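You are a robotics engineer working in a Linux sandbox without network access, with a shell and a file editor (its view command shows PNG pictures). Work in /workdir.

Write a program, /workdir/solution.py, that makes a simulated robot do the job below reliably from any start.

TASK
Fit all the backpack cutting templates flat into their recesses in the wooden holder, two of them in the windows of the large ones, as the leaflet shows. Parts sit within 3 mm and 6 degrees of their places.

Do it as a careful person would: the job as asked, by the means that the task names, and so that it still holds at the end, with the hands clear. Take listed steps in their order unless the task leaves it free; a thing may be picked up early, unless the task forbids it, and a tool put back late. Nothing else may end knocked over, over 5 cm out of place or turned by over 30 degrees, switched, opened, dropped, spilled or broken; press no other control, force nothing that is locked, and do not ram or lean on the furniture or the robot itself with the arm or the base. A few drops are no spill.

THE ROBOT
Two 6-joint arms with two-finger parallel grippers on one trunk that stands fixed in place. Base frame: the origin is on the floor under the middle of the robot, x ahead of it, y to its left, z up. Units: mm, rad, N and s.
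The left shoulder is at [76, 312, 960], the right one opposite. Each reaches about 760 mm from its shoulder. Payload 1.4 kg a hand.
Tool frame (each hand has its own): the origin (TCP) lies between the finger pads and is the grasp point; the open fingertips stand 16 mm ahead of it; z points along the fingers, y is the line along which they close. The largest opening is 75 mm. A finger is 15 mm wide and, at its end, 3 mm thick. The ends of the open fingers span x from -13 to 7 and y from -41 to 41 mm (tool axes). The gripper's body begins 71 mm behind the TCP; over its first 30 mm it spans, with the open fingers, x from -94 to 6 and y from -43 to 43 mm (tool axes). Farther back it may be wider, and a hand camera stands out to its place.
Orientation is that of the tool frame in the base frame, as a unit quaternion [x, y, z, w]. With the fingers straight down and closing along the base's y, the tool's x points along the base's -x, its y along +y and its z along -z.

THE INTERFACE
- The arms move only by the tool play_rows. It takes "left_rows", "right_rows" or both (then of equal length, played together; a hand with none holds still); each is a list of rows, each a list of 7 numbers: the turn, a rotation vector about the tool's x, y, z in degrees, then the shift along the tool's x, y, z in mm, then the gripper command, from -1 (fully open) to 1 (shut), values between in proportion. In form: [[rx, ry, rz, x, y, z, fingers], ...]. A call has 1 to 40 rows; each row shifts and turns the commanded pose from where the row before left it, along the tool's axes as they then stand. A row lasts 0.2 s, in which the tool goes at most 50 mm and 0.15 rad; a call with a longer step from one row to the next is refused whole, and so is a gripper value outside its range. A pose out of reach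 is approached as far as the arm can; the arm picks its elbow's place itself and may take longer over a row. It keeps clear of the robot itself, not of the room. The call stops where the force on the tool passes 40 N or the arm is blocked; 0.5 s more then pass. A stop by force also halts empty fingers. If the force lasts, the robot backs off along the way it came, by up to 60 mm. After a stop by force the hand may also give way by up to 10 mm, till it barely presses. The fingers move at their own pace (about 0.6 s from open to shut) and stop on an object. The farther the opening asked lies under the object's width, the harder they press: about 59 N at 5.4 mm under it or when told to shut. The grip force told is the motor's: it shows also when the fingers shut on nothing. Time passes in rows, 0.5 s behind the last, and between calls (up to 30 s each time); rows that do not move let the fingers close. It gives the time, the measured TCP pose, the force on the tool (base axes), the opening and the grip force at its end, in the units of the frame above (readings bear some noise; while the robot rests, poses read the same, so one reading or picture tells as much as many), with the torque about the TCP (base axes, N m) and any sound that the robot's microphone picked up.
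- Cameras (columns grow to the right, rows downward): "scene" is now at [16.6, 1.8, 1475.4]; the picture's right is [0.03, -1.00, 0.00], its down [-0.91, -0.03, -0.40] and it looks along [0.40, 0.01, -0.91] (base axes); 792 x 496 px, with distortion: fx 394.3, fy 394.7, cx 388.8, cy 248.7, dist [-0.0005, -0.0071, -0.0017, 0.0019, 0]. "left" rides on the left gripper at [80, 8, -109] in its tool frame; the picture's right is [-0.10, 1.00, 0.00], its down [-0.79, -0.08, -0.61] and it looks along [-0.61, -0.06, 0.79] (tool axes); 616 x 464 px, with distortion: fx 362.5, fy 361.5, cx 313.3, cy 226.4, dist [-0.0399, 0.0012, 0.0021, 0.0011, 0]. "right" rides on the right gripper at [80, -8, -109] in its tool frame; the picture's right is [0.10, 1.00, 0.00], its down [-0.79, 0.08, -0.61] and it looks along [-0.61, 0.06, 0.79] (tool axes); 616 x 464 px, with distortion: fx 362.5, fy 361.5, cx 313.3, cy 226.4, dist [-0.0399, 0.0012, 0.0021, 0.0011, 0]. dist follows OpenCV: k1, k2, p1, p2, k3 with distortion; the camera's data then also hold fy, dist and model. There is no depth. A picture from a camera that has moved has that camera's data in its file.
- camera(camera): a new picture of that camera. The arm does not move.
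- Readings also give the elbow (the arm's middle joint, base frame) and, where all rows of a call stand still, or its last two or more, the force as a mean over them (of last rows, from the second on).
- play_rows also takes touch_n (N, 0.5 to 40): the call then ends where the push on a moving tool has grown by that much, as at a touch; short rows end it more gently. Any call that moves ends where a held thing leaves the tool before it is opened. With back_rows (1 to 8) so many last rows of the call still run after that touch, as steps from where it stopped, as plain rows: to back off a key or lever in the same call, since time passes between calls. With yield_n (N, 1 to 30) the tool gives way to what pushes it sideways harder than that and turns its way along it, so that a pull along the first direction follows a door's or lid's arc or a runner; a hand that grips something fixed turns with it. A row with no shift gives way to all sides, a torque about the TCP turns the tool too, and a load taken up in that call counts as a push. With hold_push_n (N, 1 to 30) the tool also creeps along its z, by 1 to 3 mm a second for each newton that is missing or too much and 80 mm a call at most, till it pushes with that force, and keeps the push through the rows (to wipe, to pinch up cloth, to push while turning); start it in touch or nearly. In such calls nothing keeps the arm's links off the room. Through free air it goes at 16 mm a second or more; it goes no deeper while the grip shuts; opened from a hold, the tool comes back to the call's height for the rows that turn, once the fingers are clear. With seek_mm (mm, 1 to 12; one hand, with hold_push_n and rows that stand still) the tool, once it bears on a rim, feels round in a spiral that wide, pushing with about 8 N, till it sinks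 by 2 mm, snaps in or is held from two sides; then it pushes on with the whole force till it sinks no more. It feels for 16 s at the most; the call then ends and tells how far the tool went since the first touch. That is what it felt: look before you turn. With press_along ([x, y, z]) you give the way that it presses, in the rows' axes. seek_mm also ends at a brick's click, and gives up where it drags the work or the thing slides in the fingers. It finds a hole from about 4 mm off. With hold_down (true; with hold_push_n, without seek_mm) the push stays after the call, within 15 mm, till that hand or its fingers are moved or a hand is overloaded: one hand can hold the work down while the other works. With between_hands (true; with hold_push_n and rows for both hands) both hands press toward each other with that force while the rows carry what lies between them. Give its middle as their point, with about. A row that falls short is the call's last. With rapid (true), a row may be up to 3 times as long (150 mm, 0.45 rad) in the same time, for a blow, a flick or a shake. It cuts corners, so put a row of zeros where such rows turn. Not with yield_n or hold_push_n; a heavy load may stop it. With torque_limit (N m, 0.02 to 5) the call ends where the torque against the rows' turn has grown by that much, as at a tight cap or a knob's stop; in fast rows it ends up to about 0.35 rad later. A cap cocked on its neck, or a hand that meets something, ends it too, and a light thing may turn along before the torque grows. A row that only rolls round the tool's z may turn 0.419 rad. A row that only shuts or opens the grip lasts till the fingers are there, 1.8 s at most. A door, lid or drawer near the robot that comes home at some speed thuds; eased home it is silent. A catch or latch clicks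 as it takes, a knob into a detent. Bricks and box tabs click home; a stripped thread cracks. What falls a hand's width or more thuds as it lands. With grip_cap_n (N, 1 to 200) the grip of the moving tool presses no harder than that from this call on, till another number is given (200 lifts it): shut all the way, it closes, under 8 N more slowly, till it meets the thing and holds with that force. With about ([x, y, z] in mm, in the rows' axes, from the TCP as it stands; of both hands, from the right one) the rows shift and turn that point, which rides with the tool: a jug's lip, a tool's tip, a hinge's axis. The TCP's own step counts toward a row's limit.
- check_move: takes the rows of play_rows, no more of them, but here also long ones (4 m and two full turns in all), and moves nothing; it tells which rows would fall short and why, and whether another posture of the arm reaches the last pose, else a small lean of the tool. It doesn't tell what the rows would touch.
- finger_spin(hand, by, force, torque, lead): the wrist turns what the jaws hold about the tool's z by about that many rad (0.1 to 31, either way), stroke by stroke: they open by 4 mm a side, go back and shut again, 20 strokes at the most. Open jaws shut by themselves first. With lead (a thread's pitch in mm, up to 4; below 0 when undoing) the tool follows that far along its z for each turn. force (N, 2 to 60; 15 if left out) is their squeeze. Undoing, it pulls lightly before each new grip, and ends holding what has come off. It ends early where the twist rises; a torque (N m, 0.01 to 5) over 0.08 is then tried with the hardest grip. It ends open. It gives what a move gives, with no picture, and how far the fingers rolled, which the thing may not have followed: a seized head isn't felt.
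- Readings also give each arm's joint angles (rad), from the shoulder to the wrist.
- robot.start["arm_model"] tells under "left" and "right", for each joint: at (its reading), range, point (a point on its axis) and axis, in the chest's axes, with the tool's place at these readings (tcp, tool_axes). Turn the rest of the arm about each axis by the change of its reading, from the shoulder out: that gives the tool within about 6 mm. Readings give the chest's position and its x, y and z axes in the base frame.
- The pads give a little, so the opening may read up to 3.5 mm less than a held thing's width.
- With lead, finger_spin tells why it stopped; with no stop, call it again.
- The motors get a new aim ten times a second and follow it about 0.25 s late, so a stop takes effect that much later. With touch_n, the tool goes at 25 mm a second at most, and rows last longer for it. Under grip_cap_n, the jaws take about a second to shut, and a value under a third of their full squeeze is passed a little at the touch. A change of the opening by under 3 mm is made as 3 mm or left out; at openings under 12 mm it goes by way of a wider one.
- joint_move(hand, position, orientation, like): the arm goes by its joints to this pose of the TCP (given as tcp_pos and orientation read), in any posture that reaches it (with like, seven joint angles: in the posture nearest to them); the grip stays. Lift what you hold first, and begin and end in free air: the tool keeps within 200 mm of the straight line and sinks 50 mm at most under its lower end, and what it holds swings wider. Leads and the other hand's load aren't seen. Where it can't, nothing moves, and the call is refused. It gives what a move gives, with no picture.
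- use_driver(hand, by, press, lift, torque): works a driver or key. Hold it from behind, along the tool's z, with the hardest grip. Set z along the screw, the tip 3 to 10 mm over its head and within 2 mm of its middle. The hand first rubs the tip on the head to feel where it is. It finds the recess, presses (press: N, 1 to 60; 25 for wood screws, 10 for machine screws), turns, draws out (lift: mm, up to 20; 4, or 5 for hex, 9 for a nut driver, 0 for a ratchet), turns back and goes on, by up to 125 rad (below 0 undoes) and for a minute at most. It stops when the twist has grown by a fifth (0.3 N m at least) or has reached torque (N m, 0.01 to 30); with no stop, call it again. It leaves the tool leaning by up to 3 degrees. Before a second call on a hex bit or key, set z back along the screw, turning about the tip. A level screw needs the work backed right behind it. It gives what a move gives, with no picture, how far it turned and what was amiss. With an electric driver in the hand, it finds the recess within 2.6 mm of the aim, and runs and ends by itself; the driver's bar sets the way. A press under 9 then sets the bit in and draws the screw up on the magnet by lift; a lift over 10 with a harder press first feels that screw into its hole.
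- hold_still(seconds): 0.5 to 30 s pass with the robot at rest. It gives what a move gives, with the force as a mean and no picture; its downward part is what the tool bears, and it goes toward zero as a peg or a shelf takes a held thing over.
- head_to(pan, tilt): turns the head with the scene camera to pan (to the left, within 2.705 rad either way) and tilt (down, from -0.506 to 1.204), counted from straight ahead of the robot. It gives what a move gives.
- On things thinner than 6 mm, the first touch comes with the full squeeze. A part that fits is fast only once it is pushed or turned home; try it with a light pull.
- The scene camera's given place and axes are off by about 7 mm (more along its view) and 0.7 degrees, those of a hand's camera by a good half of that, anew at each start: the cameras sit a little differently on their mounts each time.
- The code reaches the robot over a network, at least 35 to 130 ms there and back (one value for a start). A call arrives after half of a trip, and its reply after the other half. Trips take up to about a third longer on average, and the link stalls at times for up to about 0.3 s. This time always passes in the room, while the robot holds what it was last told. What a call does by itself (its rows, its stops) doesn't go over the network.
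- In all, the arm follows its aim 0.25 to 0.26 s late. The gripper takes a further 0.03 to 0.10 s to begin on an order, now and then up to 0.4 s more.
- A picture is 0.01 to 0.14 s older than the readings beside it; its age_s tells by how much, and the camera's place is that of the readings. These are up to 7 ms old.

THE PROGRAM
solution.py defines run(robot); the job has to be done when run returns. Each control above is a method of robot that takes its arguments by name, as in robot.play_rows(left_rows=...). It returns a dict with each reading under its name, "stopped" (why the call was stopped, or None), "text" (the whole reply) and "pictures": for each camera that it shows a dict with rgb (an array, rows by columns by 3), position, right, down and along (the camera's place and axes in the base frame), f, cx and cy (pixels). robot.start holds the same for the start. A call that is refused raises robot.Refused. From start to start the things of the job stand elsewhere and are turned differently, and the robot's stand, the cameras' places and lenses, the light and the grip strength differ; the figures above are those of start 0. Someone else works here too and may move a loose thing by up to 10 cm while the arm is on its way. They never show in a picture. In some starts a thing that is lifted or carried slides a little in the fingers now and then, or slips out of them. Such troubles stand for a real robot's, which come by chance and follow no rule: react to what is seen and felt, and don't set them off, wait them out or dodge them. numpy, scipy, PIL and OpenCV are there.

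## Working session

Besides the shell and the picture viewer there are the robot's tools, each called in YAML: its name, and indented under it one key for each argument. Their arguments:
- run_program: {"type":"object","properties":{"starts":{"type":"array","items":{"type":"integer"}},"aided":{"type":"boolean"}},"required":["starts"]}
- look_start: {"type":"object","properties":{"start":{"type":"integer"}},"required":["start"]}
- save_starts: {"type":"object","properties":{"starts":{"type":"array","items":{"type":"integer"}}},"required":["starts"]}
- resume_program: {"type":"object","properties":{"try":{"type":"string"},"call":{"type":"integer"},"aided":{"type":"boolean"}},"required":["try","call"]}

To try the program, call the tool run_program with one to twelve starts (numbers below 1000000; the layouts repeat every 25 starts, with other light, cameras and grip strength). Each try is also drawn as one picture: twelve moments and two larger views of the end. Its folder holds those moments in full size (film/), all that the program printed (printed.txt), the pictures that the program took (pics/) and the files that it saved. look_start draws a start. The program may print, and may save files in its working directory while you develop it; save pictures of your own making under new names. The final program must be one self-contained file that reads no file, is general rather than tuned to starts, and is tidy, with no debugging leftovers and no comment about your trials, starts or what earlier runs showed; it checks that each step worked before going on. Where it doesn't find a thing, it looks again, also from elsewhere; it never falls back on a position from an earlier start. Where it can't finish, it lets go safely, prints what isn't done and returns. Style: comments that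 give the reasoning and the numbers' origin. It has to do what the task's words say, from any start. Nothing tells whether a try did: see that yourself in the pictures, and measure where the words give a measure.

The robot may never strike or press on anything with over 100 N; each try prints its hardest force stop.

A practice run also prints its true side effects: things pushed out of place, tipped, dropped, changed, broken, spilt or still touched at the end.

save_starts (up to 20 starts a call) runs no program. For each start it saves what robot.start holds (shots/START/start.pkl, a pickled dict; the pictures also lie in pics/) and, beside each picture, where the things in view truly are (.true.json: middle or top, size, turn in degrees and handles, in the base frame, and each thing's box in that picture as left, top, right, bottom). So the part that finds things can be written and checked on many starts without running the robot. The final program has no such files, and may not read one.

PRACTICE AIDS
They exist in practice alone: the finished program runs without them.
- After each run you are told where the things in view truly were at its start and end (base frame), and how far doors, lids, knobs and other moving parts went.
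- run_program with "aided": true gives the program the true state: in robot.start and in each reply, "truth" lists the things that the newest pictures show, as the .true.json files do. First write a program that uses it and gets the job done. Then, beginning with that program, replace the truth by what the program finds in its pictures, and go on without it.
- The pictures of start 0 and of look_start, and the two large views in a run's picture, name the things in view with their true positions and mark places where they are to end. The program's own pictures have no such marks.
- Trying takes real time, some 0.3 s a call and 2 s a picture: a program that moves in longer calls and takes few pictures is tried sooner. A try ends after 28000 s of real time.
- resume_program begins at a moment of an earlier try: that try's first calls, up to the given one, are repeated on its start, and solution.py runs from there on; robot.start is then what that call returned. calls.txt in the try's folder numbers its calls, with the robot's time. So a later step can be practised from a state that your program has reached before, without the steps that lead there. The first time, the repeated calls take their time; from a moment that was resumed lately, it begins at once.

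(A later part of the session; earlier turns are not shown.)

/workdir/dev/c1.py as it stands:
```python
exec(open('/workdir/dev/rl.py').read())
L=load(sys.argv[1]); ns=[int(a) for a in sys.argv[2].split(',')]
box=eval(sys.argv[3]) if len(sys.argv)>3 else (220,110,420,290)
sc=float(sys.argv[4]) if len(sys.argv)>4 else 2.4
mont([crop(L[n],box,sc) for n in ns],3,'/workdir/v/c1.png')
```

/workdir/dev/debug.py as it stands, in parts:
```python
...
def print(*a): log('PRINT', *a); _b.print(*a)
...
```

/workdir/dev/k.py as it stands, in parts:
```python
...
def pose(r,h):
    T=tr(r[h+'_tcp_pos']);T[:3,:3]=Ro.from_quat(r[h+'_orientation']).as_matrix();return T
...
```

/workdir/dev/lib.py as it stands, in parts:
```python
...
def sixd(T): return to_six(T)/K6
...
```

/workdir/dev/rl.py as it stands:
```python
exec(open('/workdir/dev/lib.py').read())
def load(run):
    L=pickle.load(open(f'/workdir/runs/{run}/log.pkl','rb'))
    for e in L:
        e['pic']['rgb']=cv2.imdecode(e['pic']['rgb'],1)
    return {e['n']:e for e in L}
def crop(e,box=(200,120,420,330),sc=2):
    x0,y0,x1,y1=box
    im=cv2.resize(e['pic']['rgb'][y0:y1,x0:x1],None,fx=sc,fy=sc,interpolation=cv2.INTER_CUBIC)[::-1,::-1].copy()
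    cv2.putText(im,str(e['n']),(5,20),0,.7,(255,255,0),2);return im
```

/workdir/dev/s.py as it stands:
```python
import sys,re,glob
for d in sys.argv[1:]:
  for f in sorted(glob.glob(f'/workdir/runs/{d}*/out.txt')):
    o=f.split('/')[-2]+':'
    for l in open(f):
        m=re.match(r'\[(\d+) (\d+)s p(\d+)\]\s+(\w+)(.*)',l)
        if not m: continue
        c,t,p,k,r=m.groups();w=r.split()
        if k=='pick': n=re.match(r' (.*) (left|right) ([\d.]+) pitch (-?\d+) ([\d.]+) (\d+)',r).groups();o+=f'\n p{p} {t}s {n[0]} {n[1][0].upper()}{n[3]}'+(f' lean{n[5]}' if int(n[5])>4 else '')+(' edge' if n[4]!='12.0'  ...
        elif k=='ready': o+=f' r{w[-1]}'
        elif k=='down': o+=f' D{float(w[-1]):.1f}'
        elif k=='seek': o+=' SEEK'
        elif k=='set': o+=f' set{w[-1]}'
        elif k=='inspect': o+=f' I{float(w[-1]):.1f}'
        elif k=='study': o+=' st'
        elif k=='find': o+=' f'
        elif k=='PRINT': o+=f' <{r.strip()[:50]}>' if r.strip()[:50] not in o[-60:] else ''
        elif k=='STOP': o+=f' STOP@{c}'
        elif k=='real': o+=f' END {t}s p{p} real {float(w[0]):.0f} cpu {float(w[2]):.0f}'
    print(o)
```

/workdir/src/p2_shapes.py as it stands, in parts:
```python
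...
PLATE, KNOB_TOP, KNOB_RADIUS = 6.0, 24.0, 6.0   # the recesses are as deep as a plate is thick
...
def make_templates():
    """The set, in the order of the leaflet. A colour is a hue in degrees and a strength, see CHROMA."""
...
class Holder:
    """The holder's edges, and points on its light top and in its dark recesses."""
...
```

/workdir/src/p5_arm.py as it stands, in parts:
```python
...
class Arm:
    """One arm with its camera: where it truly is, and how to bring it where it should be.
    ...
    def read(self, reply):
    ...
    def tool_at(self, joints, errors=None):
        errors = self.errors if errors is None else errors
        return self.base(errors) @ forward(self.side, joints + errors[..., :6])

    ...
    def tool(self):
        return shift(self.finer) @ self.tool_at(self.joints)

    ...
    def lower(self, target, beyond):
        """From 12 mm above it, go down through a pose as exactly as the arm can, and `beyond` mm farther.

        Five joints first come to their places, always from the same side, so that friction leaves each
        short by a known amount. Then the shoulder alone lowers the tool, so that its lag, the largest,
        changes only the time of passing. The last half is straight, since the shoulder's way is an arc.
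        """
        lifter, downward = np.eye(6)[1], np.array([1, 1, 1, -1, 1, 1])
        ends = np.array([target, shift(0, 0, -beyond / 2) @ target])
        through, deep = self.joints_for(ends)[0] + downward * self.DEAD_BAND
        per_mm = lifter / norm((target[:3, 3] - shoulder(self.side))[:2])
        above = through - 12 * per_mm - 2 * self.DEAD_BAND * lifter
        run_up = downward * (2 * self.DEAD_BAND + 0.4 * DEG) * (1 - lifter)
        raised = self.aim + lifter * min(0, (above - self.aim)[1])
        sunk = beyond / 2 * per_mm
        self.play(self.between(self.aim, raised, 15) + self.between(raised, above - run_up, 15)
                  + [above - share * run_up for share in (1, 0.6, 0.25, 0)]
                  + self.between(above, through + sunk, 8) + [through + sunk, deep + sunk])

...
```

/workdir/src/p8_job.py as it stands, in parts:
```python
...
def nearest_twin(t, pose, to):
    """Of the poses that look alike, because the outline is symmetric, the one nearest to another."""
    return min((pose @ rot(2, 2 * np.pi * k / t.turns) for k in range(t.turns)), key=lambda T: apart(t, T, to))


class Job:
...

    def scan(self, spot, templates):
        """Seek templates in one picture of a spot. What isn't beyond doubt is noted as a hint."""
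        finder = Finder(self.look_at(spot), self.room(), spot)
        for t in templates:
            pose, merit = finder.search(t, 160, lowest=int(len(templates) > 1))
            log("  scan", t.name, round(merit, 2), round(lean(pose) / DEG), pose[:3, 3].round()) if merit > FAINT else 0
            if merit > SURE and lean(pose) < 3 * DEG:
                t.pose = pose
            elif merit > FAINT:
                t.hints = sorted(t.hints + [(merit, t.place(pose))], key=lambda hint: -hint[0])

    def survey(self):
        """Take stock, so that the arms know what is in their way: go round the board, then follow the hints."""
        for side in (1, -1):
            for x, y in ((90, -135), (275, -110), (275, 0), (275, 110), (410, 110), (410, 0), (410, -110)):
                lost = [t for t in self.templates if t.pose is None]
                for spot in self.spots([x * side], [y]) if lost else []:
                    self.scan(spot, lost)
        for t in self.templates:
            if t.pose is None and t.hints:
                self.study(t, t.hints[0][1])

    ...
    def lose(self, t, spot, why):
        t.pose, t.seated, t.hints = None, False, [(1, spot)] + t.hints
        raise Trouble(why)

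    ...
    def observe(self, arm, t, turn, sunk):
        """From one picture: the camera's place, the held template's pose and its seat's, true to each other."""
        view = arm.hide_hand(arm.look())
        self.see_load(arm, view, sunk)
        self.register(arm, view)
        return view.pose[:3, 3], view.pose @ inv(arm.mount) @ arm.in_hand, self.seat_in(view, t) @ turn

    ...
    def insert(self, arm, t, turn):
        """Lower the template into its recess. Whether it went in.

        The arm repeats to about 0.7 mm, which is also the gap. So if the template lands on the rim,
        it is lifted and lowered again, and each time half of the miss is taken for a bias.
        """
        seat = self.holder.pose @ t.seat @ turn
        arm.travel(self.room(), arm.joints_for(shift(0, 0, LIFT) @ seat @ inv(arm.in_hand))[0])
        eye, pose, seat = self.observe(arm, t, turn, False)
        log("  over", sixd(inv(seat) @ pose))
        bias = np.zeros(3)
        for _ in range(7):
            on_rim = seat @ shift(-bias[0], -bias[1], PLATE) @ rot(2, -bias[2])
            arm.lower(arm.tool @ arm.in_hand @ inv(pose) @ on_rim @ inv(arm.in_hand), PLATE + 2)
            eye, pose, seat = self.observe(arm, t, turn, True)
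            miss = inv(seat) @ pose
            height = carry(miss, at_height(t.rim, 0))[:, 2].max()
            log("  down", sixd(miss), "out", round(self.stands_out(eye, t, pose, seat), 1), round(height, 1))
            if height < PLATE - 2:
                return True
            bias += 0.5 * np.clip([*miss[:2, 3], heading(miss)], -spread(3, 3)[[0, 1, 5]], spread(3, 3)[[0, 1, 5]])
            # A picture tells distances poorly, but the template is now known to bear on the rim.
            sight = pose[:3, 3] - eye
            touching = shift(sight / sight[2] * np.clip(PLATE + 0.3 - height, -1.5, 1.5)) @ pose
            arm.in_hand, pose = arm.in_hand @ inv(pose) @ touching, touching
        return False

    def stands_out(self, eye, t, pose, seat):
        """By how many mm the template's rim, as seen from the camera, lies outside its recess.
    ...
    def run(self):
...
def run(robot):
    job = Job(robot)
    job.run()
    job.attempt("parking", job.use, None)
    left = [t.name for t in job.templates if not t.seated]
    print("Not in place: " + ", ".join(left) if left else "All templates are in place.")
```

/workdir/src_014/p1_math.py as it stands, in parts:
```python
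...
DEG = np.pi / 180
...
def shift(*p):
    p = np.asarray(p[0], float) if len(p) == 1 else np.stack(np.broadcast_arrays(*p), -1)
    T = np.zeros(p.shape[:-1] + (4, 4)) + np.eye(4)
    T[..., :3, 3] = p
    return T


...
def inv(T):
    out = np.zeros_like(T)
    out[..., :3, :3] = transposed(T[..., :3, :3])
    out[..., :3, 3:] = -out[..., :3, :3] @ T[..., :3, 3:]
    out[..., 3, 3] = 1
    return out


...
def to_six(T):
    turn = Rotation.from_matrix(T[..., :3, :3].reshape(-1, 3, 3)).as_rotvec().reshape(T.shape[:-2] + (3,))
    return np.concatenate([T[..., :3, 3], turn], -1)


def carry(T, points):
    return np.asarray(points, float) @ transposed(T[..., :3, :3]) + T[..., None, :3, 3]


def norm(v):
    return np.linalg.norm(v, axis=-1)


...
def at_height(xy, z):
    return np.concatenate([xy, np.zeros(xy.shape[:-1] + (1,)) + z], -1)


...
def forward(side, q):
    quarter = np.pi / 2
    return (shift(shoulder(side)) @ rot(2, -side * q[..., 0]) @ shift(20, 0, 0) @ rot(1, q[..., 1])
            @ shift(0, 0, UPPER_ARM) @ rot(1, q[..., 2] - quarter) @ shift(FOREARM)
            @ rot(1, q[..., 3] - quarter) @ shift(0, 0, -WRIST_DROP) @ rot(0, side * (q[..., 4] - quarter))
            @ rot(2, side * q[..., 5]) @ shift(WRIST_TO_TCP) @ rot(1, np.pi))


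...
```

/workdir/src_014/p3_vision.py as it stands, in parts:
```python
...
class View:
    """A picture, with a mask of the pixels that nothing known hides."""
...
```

```bash
cd /workdir; export OMP_NUM_THREADS=1 OPENBLAS_NUM_THREADS=1; python - <<'E'
def sub(f,a,b,n=1):
    s=open(f).read(); assert s.count(a)==n,(f,a[:60],s.count(a)); open(f,'w').write(s.replace(a,b))
f='src/p8_job.py'
sub(f,"[(1, spot)] + t.hints","[(1, spot)]")
sub(f,"def scan(self, spot, templates):","def scan(self, spot, templates, lowest=0):")
sub(f,"lowest=int(len(templates) > 1))","lowest)")
sub(f,"self.scan(spot, lost)","self.scan(spot, lost, lowest=1)")
E
cat >> dev/rl.py <<'E'
def rebuild(e):
    j=Job.__new__(Job);j.templates=make_templates();j.holder=Holder(j.templates);j.holder.pose=e['holder'];j.board=e['board'];j.leaflet=e['leaflet']
    for t,(p,s) in zip(j.templates,e['parts']): t.pose,t.seated=p,s
    a=Arm.__new__(Arm);a.name=e['h'];a.side=1 if a.name=='left' else -1
    for k in 'mount opening joints errors doubt finer in_hand width'.split(): setattr(a,k,e[k])
    a.held=next((t for t in j.templates if t.name==e['held']),None);j.arms=[a];j.busy=a
    def look():
        v=View(e['pic']);v.pose=e['pose'];return v
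    a.look=look
    return j,a
def truth_of(e,name):
    return next((q for q in e['truth'] or [] if q['name'].startswith(name)),None)
E
cat > dev/k1.py <<'E'
exec(open('/workdir/dev/rl.py').read())
import re,multiprocessing as mp
cv2.setNumThreads(1)
def work(run):
    L=load(run);out=[];prev=''
    for l in open(f'/workdir/runs/{run}/out.txt'):
        m=re.match(r'\[(\d+) (\d+)s p(\d+)\]\s+(\w+)(.*)',l)
        if not m: continue
        if m[4]=='down' and prev!='seek':
            e=L[int(m[3])];j,a=rebuild(e);t=a.held
            T=a.tool@a.in_hand;turn=inv(j.holder.pose@t.seat)@nearest_twin(t,j.holder.pose@t.seat,T)
            try: eye,pose,seat=j.observe(a,t,turn,True)
            except Exception as x: out.append(f'{run} p{m[3]} {x}');continue
            miss=inv(seat)@pose;h=carry(miss,at_height(t.rim,0))[:,2];q=truth_of(e,t.name)
            out.append(f"{run[4:]} p{m[3]} {t.name[:10]:10} true z {q and q['centre'][2]} tilt {q and q.get('tilt',0)} | old {m[5].split()[-1]} | {sixd(miss).round(1)} hmax {h.max():.1f} out {j.stands_out(eye,t,pose,seat):.1f}")
        if m[4] in('seek','ready','down'): prev=m[4]
    return out
for o in mp.Pool(2).map(work,['014_start4','014_start9','014_start15','014_start19']): print('\n'.join(o))
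E
time python dev/k1.py
```

```text
start4 p37 front pane true z 794.0 tilt 2 | old 0.09 | [-0.1  0.5  1.9  0.3  2.1  0.4] hmax 3.1 out 0.1
start4 p48 back panel true z 797.0 tilt 2 | old 2.47 | [-1.5 -0.3  4.4  0.8 -0.2  0.2] hmax 5.5 out 2.5
start4 p60 lash patch true z 792.0 tilt 1 | old 7.23 | [-1.  -0.   0.6  0.2 -0.  -0.5] hmax 0.7 out -0.0
start4 p66 lash patch true z 798.0 tilt 1 | old 17.23 | [ 5.2  3.3  6.4  0.2 -0.7  0.5] hmax 6.6 out 17.6
start4 p72 lash patch true z 792.0 tilt 1 | old 9.89 | [-1.   0.5  0.2 -0.2  0.1 -0.2] hmax 0.2 out 0.3
start4 p82 lash patch true z 798.0 tilt 2 | old 12.62 | [ 2.5  2.4  6.4  0.6 -1.   0.1] hmax 6.7 out 12.9
start4 p88 lash patch true z 796.0 tilt 1 | old 5.32 | [-0.9 -0.1  4.5  0.4 -0.3 -0.3] hmax 4.6 out 5.0
start4 p94 lash patch true z 797.0 tilt 1 | old 6.93 | [ 0.4 -0.   4.7  0.2 -0.5 -0.2] hmax 4.9 out 7.1
start4 p104 lash patch true z 796.0 tilt 1 | old 7.64 | [-0.3  0.1  4.5 -0.  -0.5 -0.3] hmax 4.7 out 7.3
start4 p110 lash patch true z 797.0 tilt 2 | old 11.57 | [ 0.5  0.4  5.   0.3 -0.7 -0.8] hmax 5.2 out 11.7
start4 p116 lash patch true z 793.0 tilt 1 | old 13.47 | [ 0.7  0.4  0.2  0.1  0.  -1.1] hmax 0.2 out -0.1
start4 p126 lash patch true z 797.0 tilt 1 | old 8.44 | [ 0.1 -0.3  4.9 -0.1 -0.4 -0.2] hmax 5.0 out 8.4
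start4 p141 front pock true z 792.0 tilt 0 | old -0.13 | [ 0.8  0.1  0.2  0.6 -0.5  0.2] hmax 0.6 out -0.1
start4 p151 left gusse true z 798.0 tilt 1 | old 9.68 | [ 1.1  1.5  5.2  0.3 -0.6 -0.9] hmax 5.7 out 9.6
start4 p157 left gusse true z 798.0 tilt 1 | old 10.57 | [-0.8  0.1  5.3  0.1  1.6 -0.5] hmax 5.8 out 14.5
start4 p163 left gusse true z 797.0 tilt 1 | old 13.27 | [-2.7  1.3  3.8  0.2  1.5  0.1] hmax 4.4 out 13.0
start4 p173 left gusse true z 798.0 tilt 0 | old 7.3 | [ 0.9 -0.1  4.6 -0.3 -0.4  0. ] hmax 4.9 out 7.4
start4 p184 right guss true z 792.0 tilt 0 | old -0.29 | [-0.1  0.5  0.7  0.1 -0.   0.1] hmax 0.8 out -0.3
start4 p192 left strap true z 793.0 tilt 1 | old 0.21 | [ 0.3  0.   1.1 -0.2  0.5 -0.2] hmax 1.3 out 0.2
start4 p204 right stra true z 793.0 tilt 1 | old 0.1 | [-0.7 -0.9  0.2 -0.3  0.9  0.1] hmax 0.6 out 0.1
start4 p212 handle     true z 794.0 tilt 2 | old 4.52 | [-0.7 -1.   2.2 -0.1  0.2  0.2] hmax 2.4 out 4.6
start4 p218 handle     true z 798.0 tilt 2 | old 16.0 | [ 1.8 -1.3  5.3  0.4 -0.6  0. ] hmax 5.7 out 15.3
start4 p226 handle     true z 793.0 tilt 1 | old -0.13 | [ 0.2 -0.4  1.2 -0.   0.   0.1] hmax 1.2 out 0.0
start4 p241 side pocke true z 796.0 tilt 0 | old 2.07 | [0.3 1.4 2.9 0.2 0.1 0.3] hmax 3.0 out 2.0
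start4 p250 bag floor  true z 798.0 tilt 0 | old 8.45 | [-1.  -1.9  5.4 -0.2 -0.   0.1] hmax 5.4 out 8.2
start9 p38 front pane true z 792.0 tilt 0 | old -0.11 | [ 0.4 -0.1  0.5  0.5  0.4 -0.2] hmax 0.8 out 0.3
start9 p49 back panel true z 792.0 tilt 0 | old -0.12 | [ 0.2 -0.9  0.7 -0.4  0.   0.2] hmax 0.9 out -0.1
start9 p57 lash patch true z 792.0 tilt 1 | old 0.31 | [-0.5  0.8 -0.2 -0.2  0.4 -0.2] hmax -0.1 out 0.3
start9 p65 front pock true z 792.0 tilt 0 | old -0.64 | [ 0.1  0.3  0.5 -0.1 -0.3 -0.2] hmax 0.6 out -0.6
start9 p75 left gusse true z 795.0 tilt 2 | old 8.16 | [ 0.6  1.1  3.2  1.6 -0.4  0.2] hmax 4.7 out 9.5
start9 p81 left gusse true z 792.0 tilt 0 | old 1.42 | [-0.1 -0.8  1.1  0.6 -0.9  0.5] hmax 1.9 out 1.3
start9 p86 left gusse true z 792.0 tilt 0 | old 0.93 | [ 0.4  0.2  0.8  0.2 -0.2  0.4] hmax 1.1 out 0.9
start9 p96 left gusse true z 792.0 tilt 1 | old 0.69 | [-0.4  0.5  0.4  0.6  0.2  0.6] hmax 0.9 out 0.4
start9 p102 left gusse true z 795.0 tilt 0 | old 6.73 | [ 0.2 -0.2  3.3 -0.2  0.1 -0.2] hmax 3.5 out 6.8
start9 p113 right guss true z 792.0 tilt 0 | old -0.05 | [-0.4  0.   0.5 -0.3  0.   0.1] hmax 0.7 out -0.1
start9 p122 left strap true z 792.0 tilt 0 | old -0.2 | [-0.1 -0.5  0.8  0.2  0.2  0.1] hmax 0.9 out -0.1
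start9 p133 right stra true z 793.0 tilt 1 | old -0.09 | [ 0.5 -0.3  0.8 -0.5 -0.8 -0.4] hmax 1.4 out -0.1
start9 p177 side pocke true z 797.0 tilt 0 | old 1.61 | [-1.6  0.1  5.  -0.2  0.8 -0.2] hmax 5.3 out 1.5
start9 p189 bag floor  true z 792.0 tilt 1 | old 0.08 | [-0.   0.2  1.2 -0.4  0.6 -0.3] hmax 1.7 out -0.0
start15 p30 front pane true z 792.0 tilt 0 | old -0.49 | [ 0.7  0.3 -0.   0.2 -0.1 -0.1] hmax 0.1 out -0.5
start15 p39 back panel true z 793.0 tilt 1 | old 1.05 | [-0.4 -0.1  1.7 -0.2  0.1  0.2] hmax 1.9 out 0.8
start15 p46 lash patch true z 792.0 tilt 1 | old 0.18 | [ 0.8 -0.3  1.1 -0.4 -0.4  0.2] hmax 1.2 out -0.0
start15 p54 front pock true z 792.0 tilt 0 | old -0.27 | [ 0.4  0.   1.3  0.3 -0.4 -0.1] hmax 1.5 out -0.3
start15 p60 left gusse true z 796.0 tilt 1 | old 5.59 | [-0.6  0.3  4.1  0.1 -0.1  0. ] hmax 4.2 out 5.5
start15 p67 right guss true z 792.0 tilt 1 | old 0.27 | [ 1.1 -0.4  1.4  0.   0.2 -0.1] hmax 1.4 out 0.3
start15 p73 left strap true z 792.0 tilt 1 | old -0.1 | [ 0.5 -0.3  0.5  0.   0.1 -0.2] hmax 0.6 out -0.1
start15 p80 right stra true z 792.0 tilt 2 | old 0.27 | [ 0.6  0.3  1.7  0.9  0.9 -1.4] hmax 2.2 out 0.3
start15 p88 handle     true z 792.0 tilt 1 | old -0.42 | [ 0.8  0.6  0.2  0.3  0.1 -0.3] hmax 0.3 out -0.4
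start15 p96 side pocke true z 797.0 tilt 0 | old 0.82 | [-0.2 -0.5  3.1 -0.2  0.3 -0.2] hmax 3.2 out 0.7
start15 p105 bag floor  true z 796.0 tilt 1 | old 1.16 | [ 0.6 -0.3  4.5 -0.  -0.5  0.1] hmax 4.8 out 1.0
start19 p33 front pane true z 792.0 tilt 0 | old -0.04 | [ 0.3 -0.9  0.7  0.2  0.1  0. ] hmax 0.8 out 0.3
start19 p40 back panel true z 793.0 tilt 2 | old 0.04 | [ 0.2 -0.   1.1 -0.1 -1.1 -0.2] hmax 1.9 out -0.2
start19 p51 lash patch true z 792.0 tilt 0 | old 1.91 | [ 1.1  0.   1.   0.9 -0.1 -0.4] hmax 1.2 out 0.3
start19 p57 lash patch true z 792.0 tilt 1 | old 2.16 | [ 0.8  0.2  1.3 -0.1 -0.1  0. ] hmax 1.3 out 0.0
start19 p63 lash patch true z 792.0 tilt 1 | old 1.66 | [ 1.   0.4  1.   0.  -0.3 -0.2] hmax 1.1 out 0.2
start19 p73 lash patch true z 792.0 tilt 1 | old 2.09 | [ 1.1  0.2  1.2  0.  -0.  -0.2] hmax 1.2 out 0.3
start19 p79 lash patch true z 795.0 tilt 1 | old 1.21 | [ 0.5  0.8  4.2  0.3  0.2 -0.3] hmax 4.3 out 0.9
start19 p85 lash patch true z 796.0 tilt 1 | old 1.81 | [ 0.5  0.7  5.1  0.4  0.3 -0.2] hmax 5.3 out 1.6
start19 p93 lash patch true z 792.0 tilt 1 | old 1.66 | [ 0.3 -0.9  1.   0.  -0.  -0.4] hmax 1.0 out 0.1
start19 p101 front pock true z 792.0 tilt 1 | old -0.26 | [ 0.5  0.2  0.5  0.4 -0.2  0.3] hmax 0.6 out -0.2
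start19 p111 left gusse true z 797.0 tilt 2 | old 6.74 | [-0.6  2.4  5.3  0.7 -0.1  0.2] hmax 5.9 out 6.7
start19 p117 left gusse true z 792.0 tilt 1 | old 0.34 | [-0.6 -0.2  0.8 -0.7 -0.1  0.2] hmax 1.3 out -0.1
start19 p125 right guss true z 792.0 tilt 0 | old -0.1 | [-0.1 -0.3  0.7 -0.  -0.1  0.5] hmax 0.7 out -0.1
start19 p148 left strap true z 792.0 tilt 0 | old -0.17 | [ 0.8  0.1  0.1 -0.4  0.  -0.4] hmax 0.5 out -0.1
start19 p156 right stra true z 792.0 tilt 1 | old -0.29 | [ 0.5 -0.2  0.4 -0.1  0.6  0.1] hmax 0.5 out -0.3
start19 p162 handle     true z 797.0 tilt 1 | old 5.97 | [ 2.8 -0.2  6.  -0.  -0.6 -0.9] hmax 6.3 out 5.9
start19 p171 side pocke true z 792.0 tilt 0 | old -0.19 | [-0.7  0.2 -0.  -0.1  0.1 -0.2] hmax 0.0 out -0.3
start19 p179 bag floor  true z 793.0 tilt 2 | old 0.93 | [-0.2 -0.4  2.4  0.4  0.1  0.1] hmax 2.6 out 1.1
real	0m20.700s
user	0m32.264s
sys	0m1.789s
```

```bash
cd /workdir; export OMP_NUM_THREADS=1 OPENBLAS_NUM_THREADS=1; cat > dev/k2.py <<'E'
exec(open('/workdir/dev/rl.py').read())
import re
run=sys.argv[1];L=load(run)
for p in eval(sys.argv[3]):
    e=L[p];q=truth_of(e,sys.argv[2]);b=truth_of(e,'back panel');j,a=rebuild(e)
    print(p,q and (q['centre'],q['yaw'],q.get('tilt')),b and (b['centre'],b['yaw']),'tool',a.tool[:3,3].round(1),'q',(a.joints/DEG).round(1))
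E
python dev/k2.py 014_start4 lash "list(range(85,96))+list(range(101,112))+[125,126,127,128]"; python dev/c1.py 014_start4 88,89,94,95,104,105,110,111 "(160,100,460,330)" 2
```

```text
85 ([583.0, -44.0, 796.0], 179.0, 3) ([562.0, -43.0, 792.0], -90.0) tool [590.7 -44.8 788.9] q [26.5 62.5 49.1 39.2 88.6  1. ]
86 ([582.0, -44.0, 793.0], 179.0, 2) ([562.0, -43.0, 792.0], -91.0) tool [591.  -45.2 784.9] q [26.5 63.1 48.6 39.3 88.7  0.9]
87 ([584.0, -44.0, 799.0], 179.0, 3) ([562.0, -43.0, 792.0], -91.0) tool [592.8 -46.2 791.1] q [26.4 63.  47.5 40.4 89.   1. ]
88 ([583.0, -43.0, 796.0], 180.0, 1) ([562.0, -43.0, 792.0], -90.0) tool [593.5 -44.5 788.2] q [26.4 66.2 41.7 44.5 88.5  0.7]
89 ([584.0, -43.0, 792.0], -180.0, 3) ([563.0, -43.0, 792.0], -90.0) tool [592.  -44.7 781.8] q [26.3 60.1 56.  32.2 88.2  0.9]
90 ([582.0, -44.0, 792.0], -180.0, 2) ([562.0, -43.0, 792.0], -90.0) tool [590.1 -45.7 784.4] q [26.3 60.1 55.  33.9 88.   0.4]
91 ([583.0, -44.0, 796.0], 180.0, 2) ([562.0, -44.0, 792.0], -90.0) tool [590.3 -45.9 788.3] q [26.4 59.6 55.2 34.  88.4  0.8]
92 ([583.0, -44.0, 796.0], -179.0, 2) ([562.0, -44.0, 792.0], -90.0) tool [590.4 -46.2 788.2] q [26.3 59.4 55.7 33.6 88.2 -0.1]
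93 ([584.0, -44.0, 797.0], -179.0, 2) ([562.0, -44.0, 792.0], -90.0) tool [591.3 -45.9 789.1] q [26.3 59.8 54.7 34.2 88.2 -0.3]
94 ([584.0, -44.0, 797.0], 180.0, 1) ([562.0, -44.0, 792.0], -90.0) tool [592.7 -44.6 788.9] q [26.4 62.5 49.2 38.6 88.5  0.9]
95 ([585.0, -43.0, 792.0], -180.0, 3) ([564.0, -43.0, 792.0], -90.0) tool [591.  -44.6 781.1] q [26.3 57.5 61.9 26.7 88.1  1.7]
101 ([584.0, -42.0, 801.0], -179.0, 0) ([563.0, -44.0, 792.0], -90.0) tool [589.8 -44.5 795. ] q [27.  56.  61.5 28.4 91.4  5.7]
102 ([583.0, -43.0, 801.0], 179.0, 1) ([563.0, -44.0, 792.0], -90.0) tool [589.2 -46.2 795.2] q [26.7 55.6 62.2 28.  91.   5.7]
103 ([585.0, -44.0, 802.0], -179.0, 1) ([563.0, -44.0, 792.0], -90.0) tool [591.2 -46.  795.6] q [26.7 56.2 61.  28.9 90.7  4.5]
104 ([585.0, -43.0, 796.0], -179.0, 1) ([563.0, -44.0, 792.0], -90.0) tool [591.1 -45.7 789.4] q [26.6 56.6 61.7 27.6 90.4  4.2]
105 ([586.0, -43.0, 792.0], 180.0, 1) ([565.0, -43.0, 792.0], -90.0) tool [590.8 -43.4 780.8] q [26.9 53.7 70.9 17.  90.7  5.1]
106 ([584.0, -44.0, 792.0], 180.0, 1) ([563.0, -43.0, 792.0], -90.0) tool [589.2 -45.  783.6] q [26.8 53.5 70.2 18.7 90.6  4.8]
107 ([584.0, -43.0, 796.0], 179.0, 3) ([563.0, -44.0, 792.0], -90.0) tool [590.9 -45.  787.8] q [26.7 56.  63.4 25.8 90.9  6. ]
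108 ([582.0, -44.0, 803.0], 179.0, 1) ([563.0, -43.0, 792.0], -90.0) tool [588.5 -47.5 794.6] q [26.6 52.1 70.2 20.  90.6  5.6]
109 ([586.0, -44.0, 801.0], -179.0, 1) ([563.0, -43.0, 792.0], -90.0) tool [592.  -46.6 793.4] q [26.3 52.2 70.8 18.3 89.6  4. ]
110 ([587.0, -43.0, 797.0], -179.0, 2) ([564.0, -43.0, 792.0], -90.0) tool [592.4 -45.4 788.1] q [26.3 52.6 71.6 16.7 89.3  3.7]
111 ([587.0, -43.0, 792.0], 180.0, 3) ([566.0, -43.0, 792.0], -90.0) tool [591.  -43.8 781. ] q [26.7 50.8 78.3  8.4 89.9  4.2]
125 ([587.0, -44.0, 800.0], -180.0, 0) ([566.0, -43.0, 792.0], -90.0) tool [594.2 -45.9 793.3] q [26.1 56.5 61.2 27.7 88.1  0.2]
126 ([589.0, -43.0, 797.0], -179.0, 1) ([566.0, -43.0, 792.0], -90.0) tool [595.3 -45.1 789.4] q [26.2 56.9 61.3 26.9 88.1 -0.1]
127 ([589.0, -42.0, 792.0], -179.0, 0) ([568.0, -42.0, 792.0], -90.0) tool [596.1 -44.9 782.1] q [26.  56.5 64.3 23.1 87.4 -0.5]
128 ([589.0, -43.0, 792.0], -179.0, 0) ([568.0, -43.0, 792.0], -90.0) tool [576.  -56.9 813.9] q [25.8 48.4 71.7 24.2 87.5 -0.7]
```

View /workdir/v/c1.png

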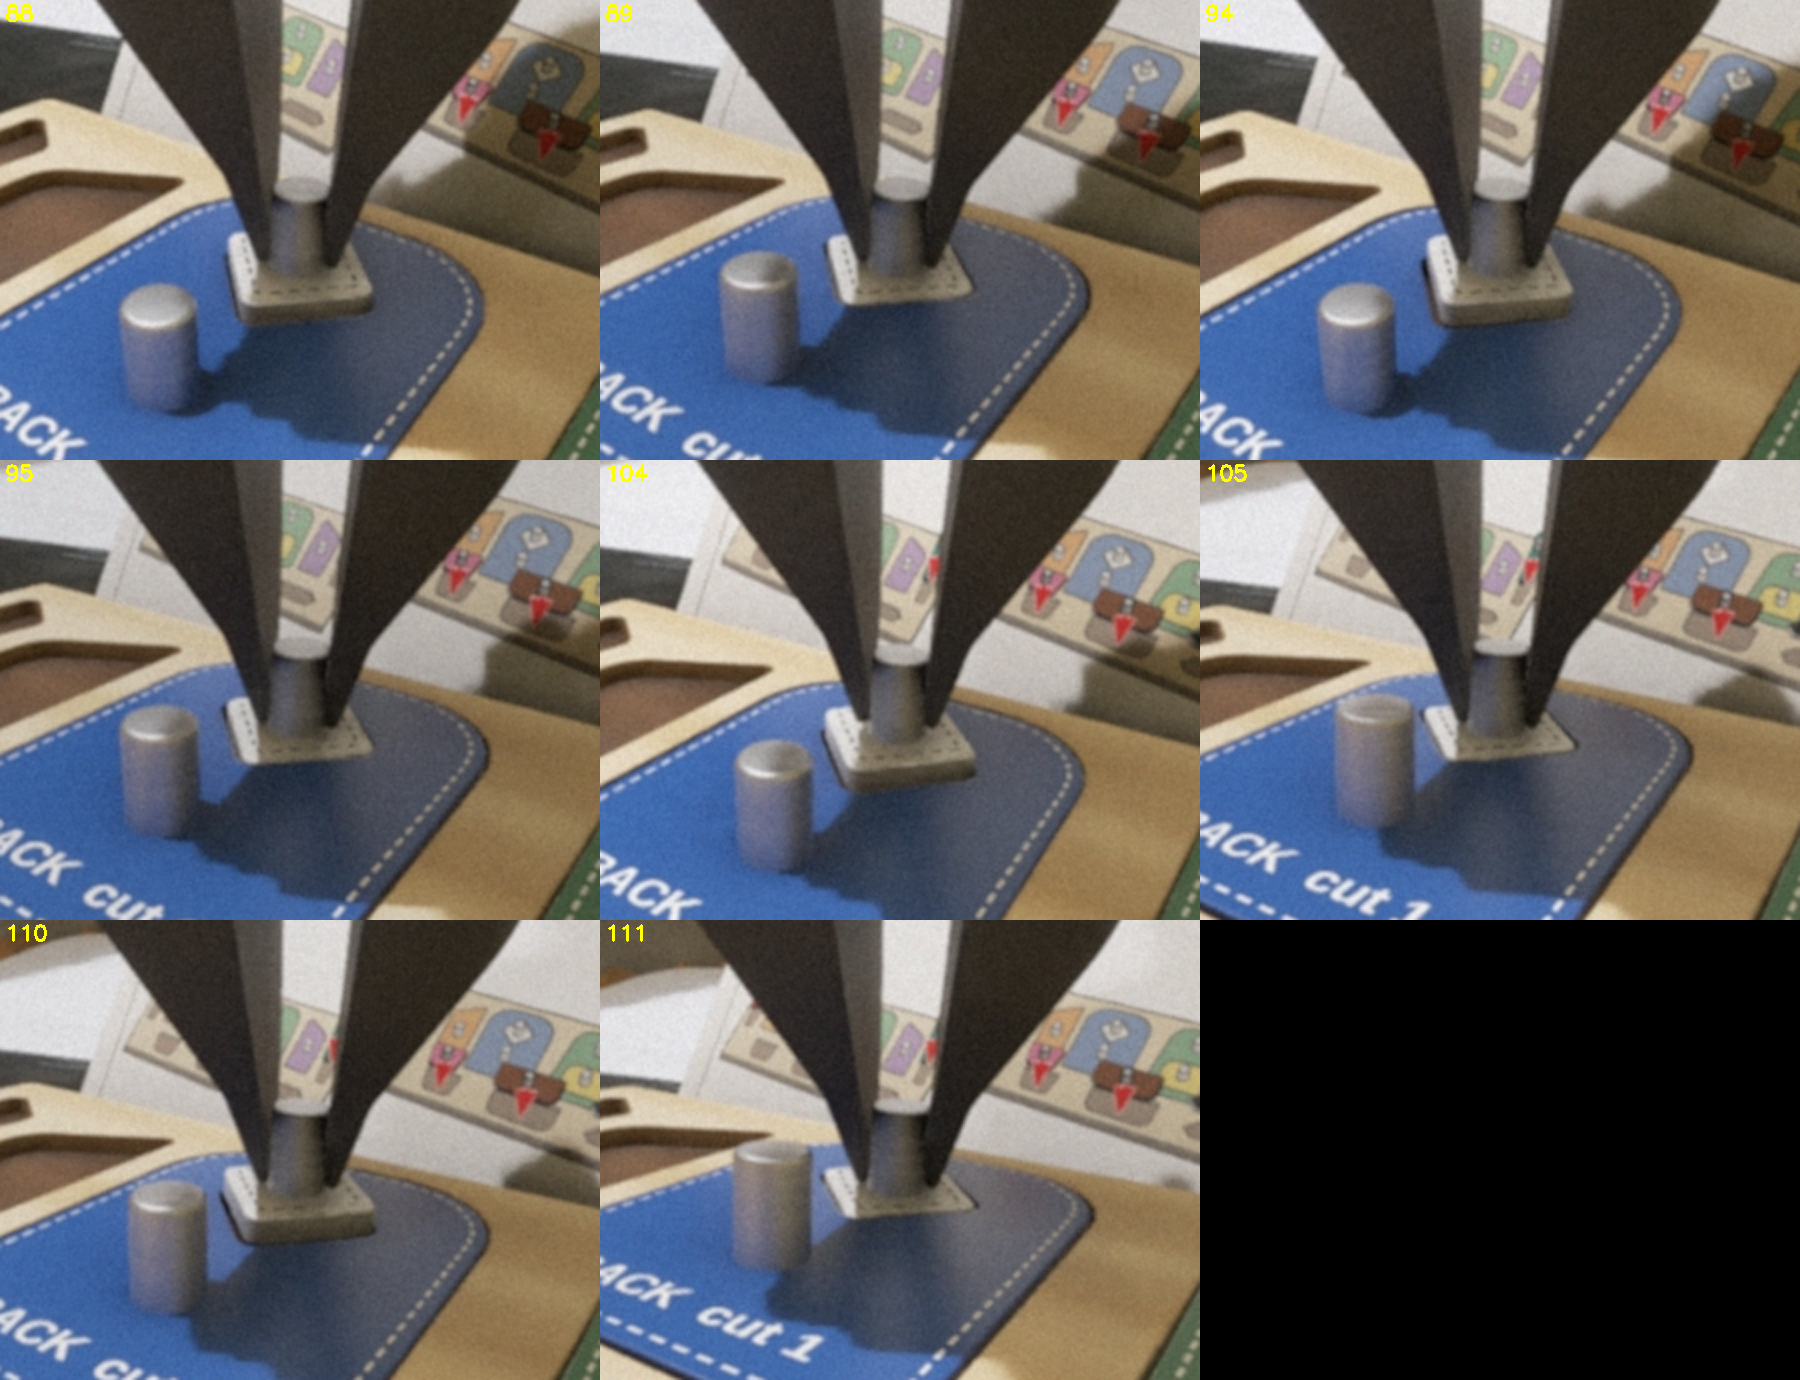

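```bash
cd /workdir; export OMP_NUM_THREADS=1 OPENBLAS_NUM_THREADS=1; python - <<'E'
def sub(f,a,b,n=1):
    s=open(f).read(); assert s.count(a)==n,(f,a[:60],s.count(a)); open(f,'w').write(s.replace(a,b))
f='src/p5_arm.py'
sub(f,"The last half is straight, since the shoulder's way is an arc.","As the shoulder's way is an arc, the rest is straight after 4 mm.")
sub(f,"shift(0, 0, -beyond / 2) @ target","shift(0, 0, 4 - beyond) @ target")
sub(f,"        sunk = beyond / 2 * per_mm\n","        sunk = 4 * per_mm\n")
sub(f,"[through + sunk, deep + sunk])","[through + sunk, (through + deep) / 2 + sunk, deep + sunk])")
sub('src/p8_job.py',"inv(arm.in_hand), PLATE + 2)","inv(arm.in_hand), 2 * PLATE)")
s=open('dev/s.py').read()
s=s.replace("elif k=='find': o+=' f'","elif k=='scan' and int(p)>27: o+=' f'")
open('dev/s.py','w').write(s)
E
sh mk.sh; cat > dev/k3.py <<'E'
exec(open('/workdir/dev/rl.py').read())
L=load('014_start4')
for p in (35,88,100,118):
    j,a=rebuild(L[p]);a.command=forward(a.side,a.joints);a.aperture=0
    def play(path,**k):
        T=forward(a.side,np.array([a.aim]+path));s=to_six(inv(T[:-1])@T[1:])
        print(len(path),'max step',norm(s[:,:3]).max().round(1),norm(s[:,3:]).max().round(3));print((a.tool_at(np.array(path))[:,:3,3]-tg[:3,3]).round(1).T)
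    a.play=play;tg=shift(1,1,-3)@a.tool;a.lower(tg,12)
E
python dev/k3.py
```

```text
13 max step 13.4 0.024
[[  2.4   6.4   6.4   5.5   4.6   4.    2.1   0.1  -2.   -4.2  -4.2  -4.3  -4.4]
 [ -1.   -2.5  -2.5  -0.8   0.7   1.7   1.3   1.    0.6   0.2   0.2   0.2   0.2]
 [ 15.2  22.1  22.1  19.9  17.9  16.6   9.3   2.   -5.3 -12.5 -12.5 -16.5 -20.5]]
14 max step 12.4 0.021
[[  1.5   7.    7.    5.5   4.2   3.2   1.8   0.4  -1.1  -2.6  -4.2  -4.2  -4.3  -4.4]
 [  0.6  -1.6  -1.6   0.3   1.9   3.    2.3   1.6   0.9   0.2  -0.6  -0.6  -0.6  -0.7]
 [ 14.3  22.2  22.2  20.3  18.6  17.4  11.3   5.3  -0.8  -6.8 -12.8 -12.8 -16.8 -20.8]]
13 max step 13.6 0.024
[[  1.3   6.3   6.3   4.7   3.2   2.2   0.9  -0.6  -2.1  -3.7  -3.7  -3.8  -3.9]
 [ -0.   -1.8  -1.8  -0.1   1.5   2.6   1.9   1.2   0.4  -0.4  -0.4  -0.5  -0.5]
 [ 15.4  22.1  22.1  20.2  18.5  17.3   9.8   2.2  -5.3 -12.8 -12.8 -16.8 -20.8]]
13 max step 14.1 0.024
[[  2.3   8.2   8.2   6.1   4.3   3.    1.2  -0.7  -2.6  -4.7  -4.7  -4.7  -4.8]
 [  0.6  -1.   -1.    0.5   1.9   2.9   2.    1.1   0.2  -0.8  -0.8  -0.9  -0.9]
 [ 16.2  22.   22.   20.1  18.5  17.3   9.8   2.2  -5.3 -12.8 -12.8 -16.8 -20.8]]
```

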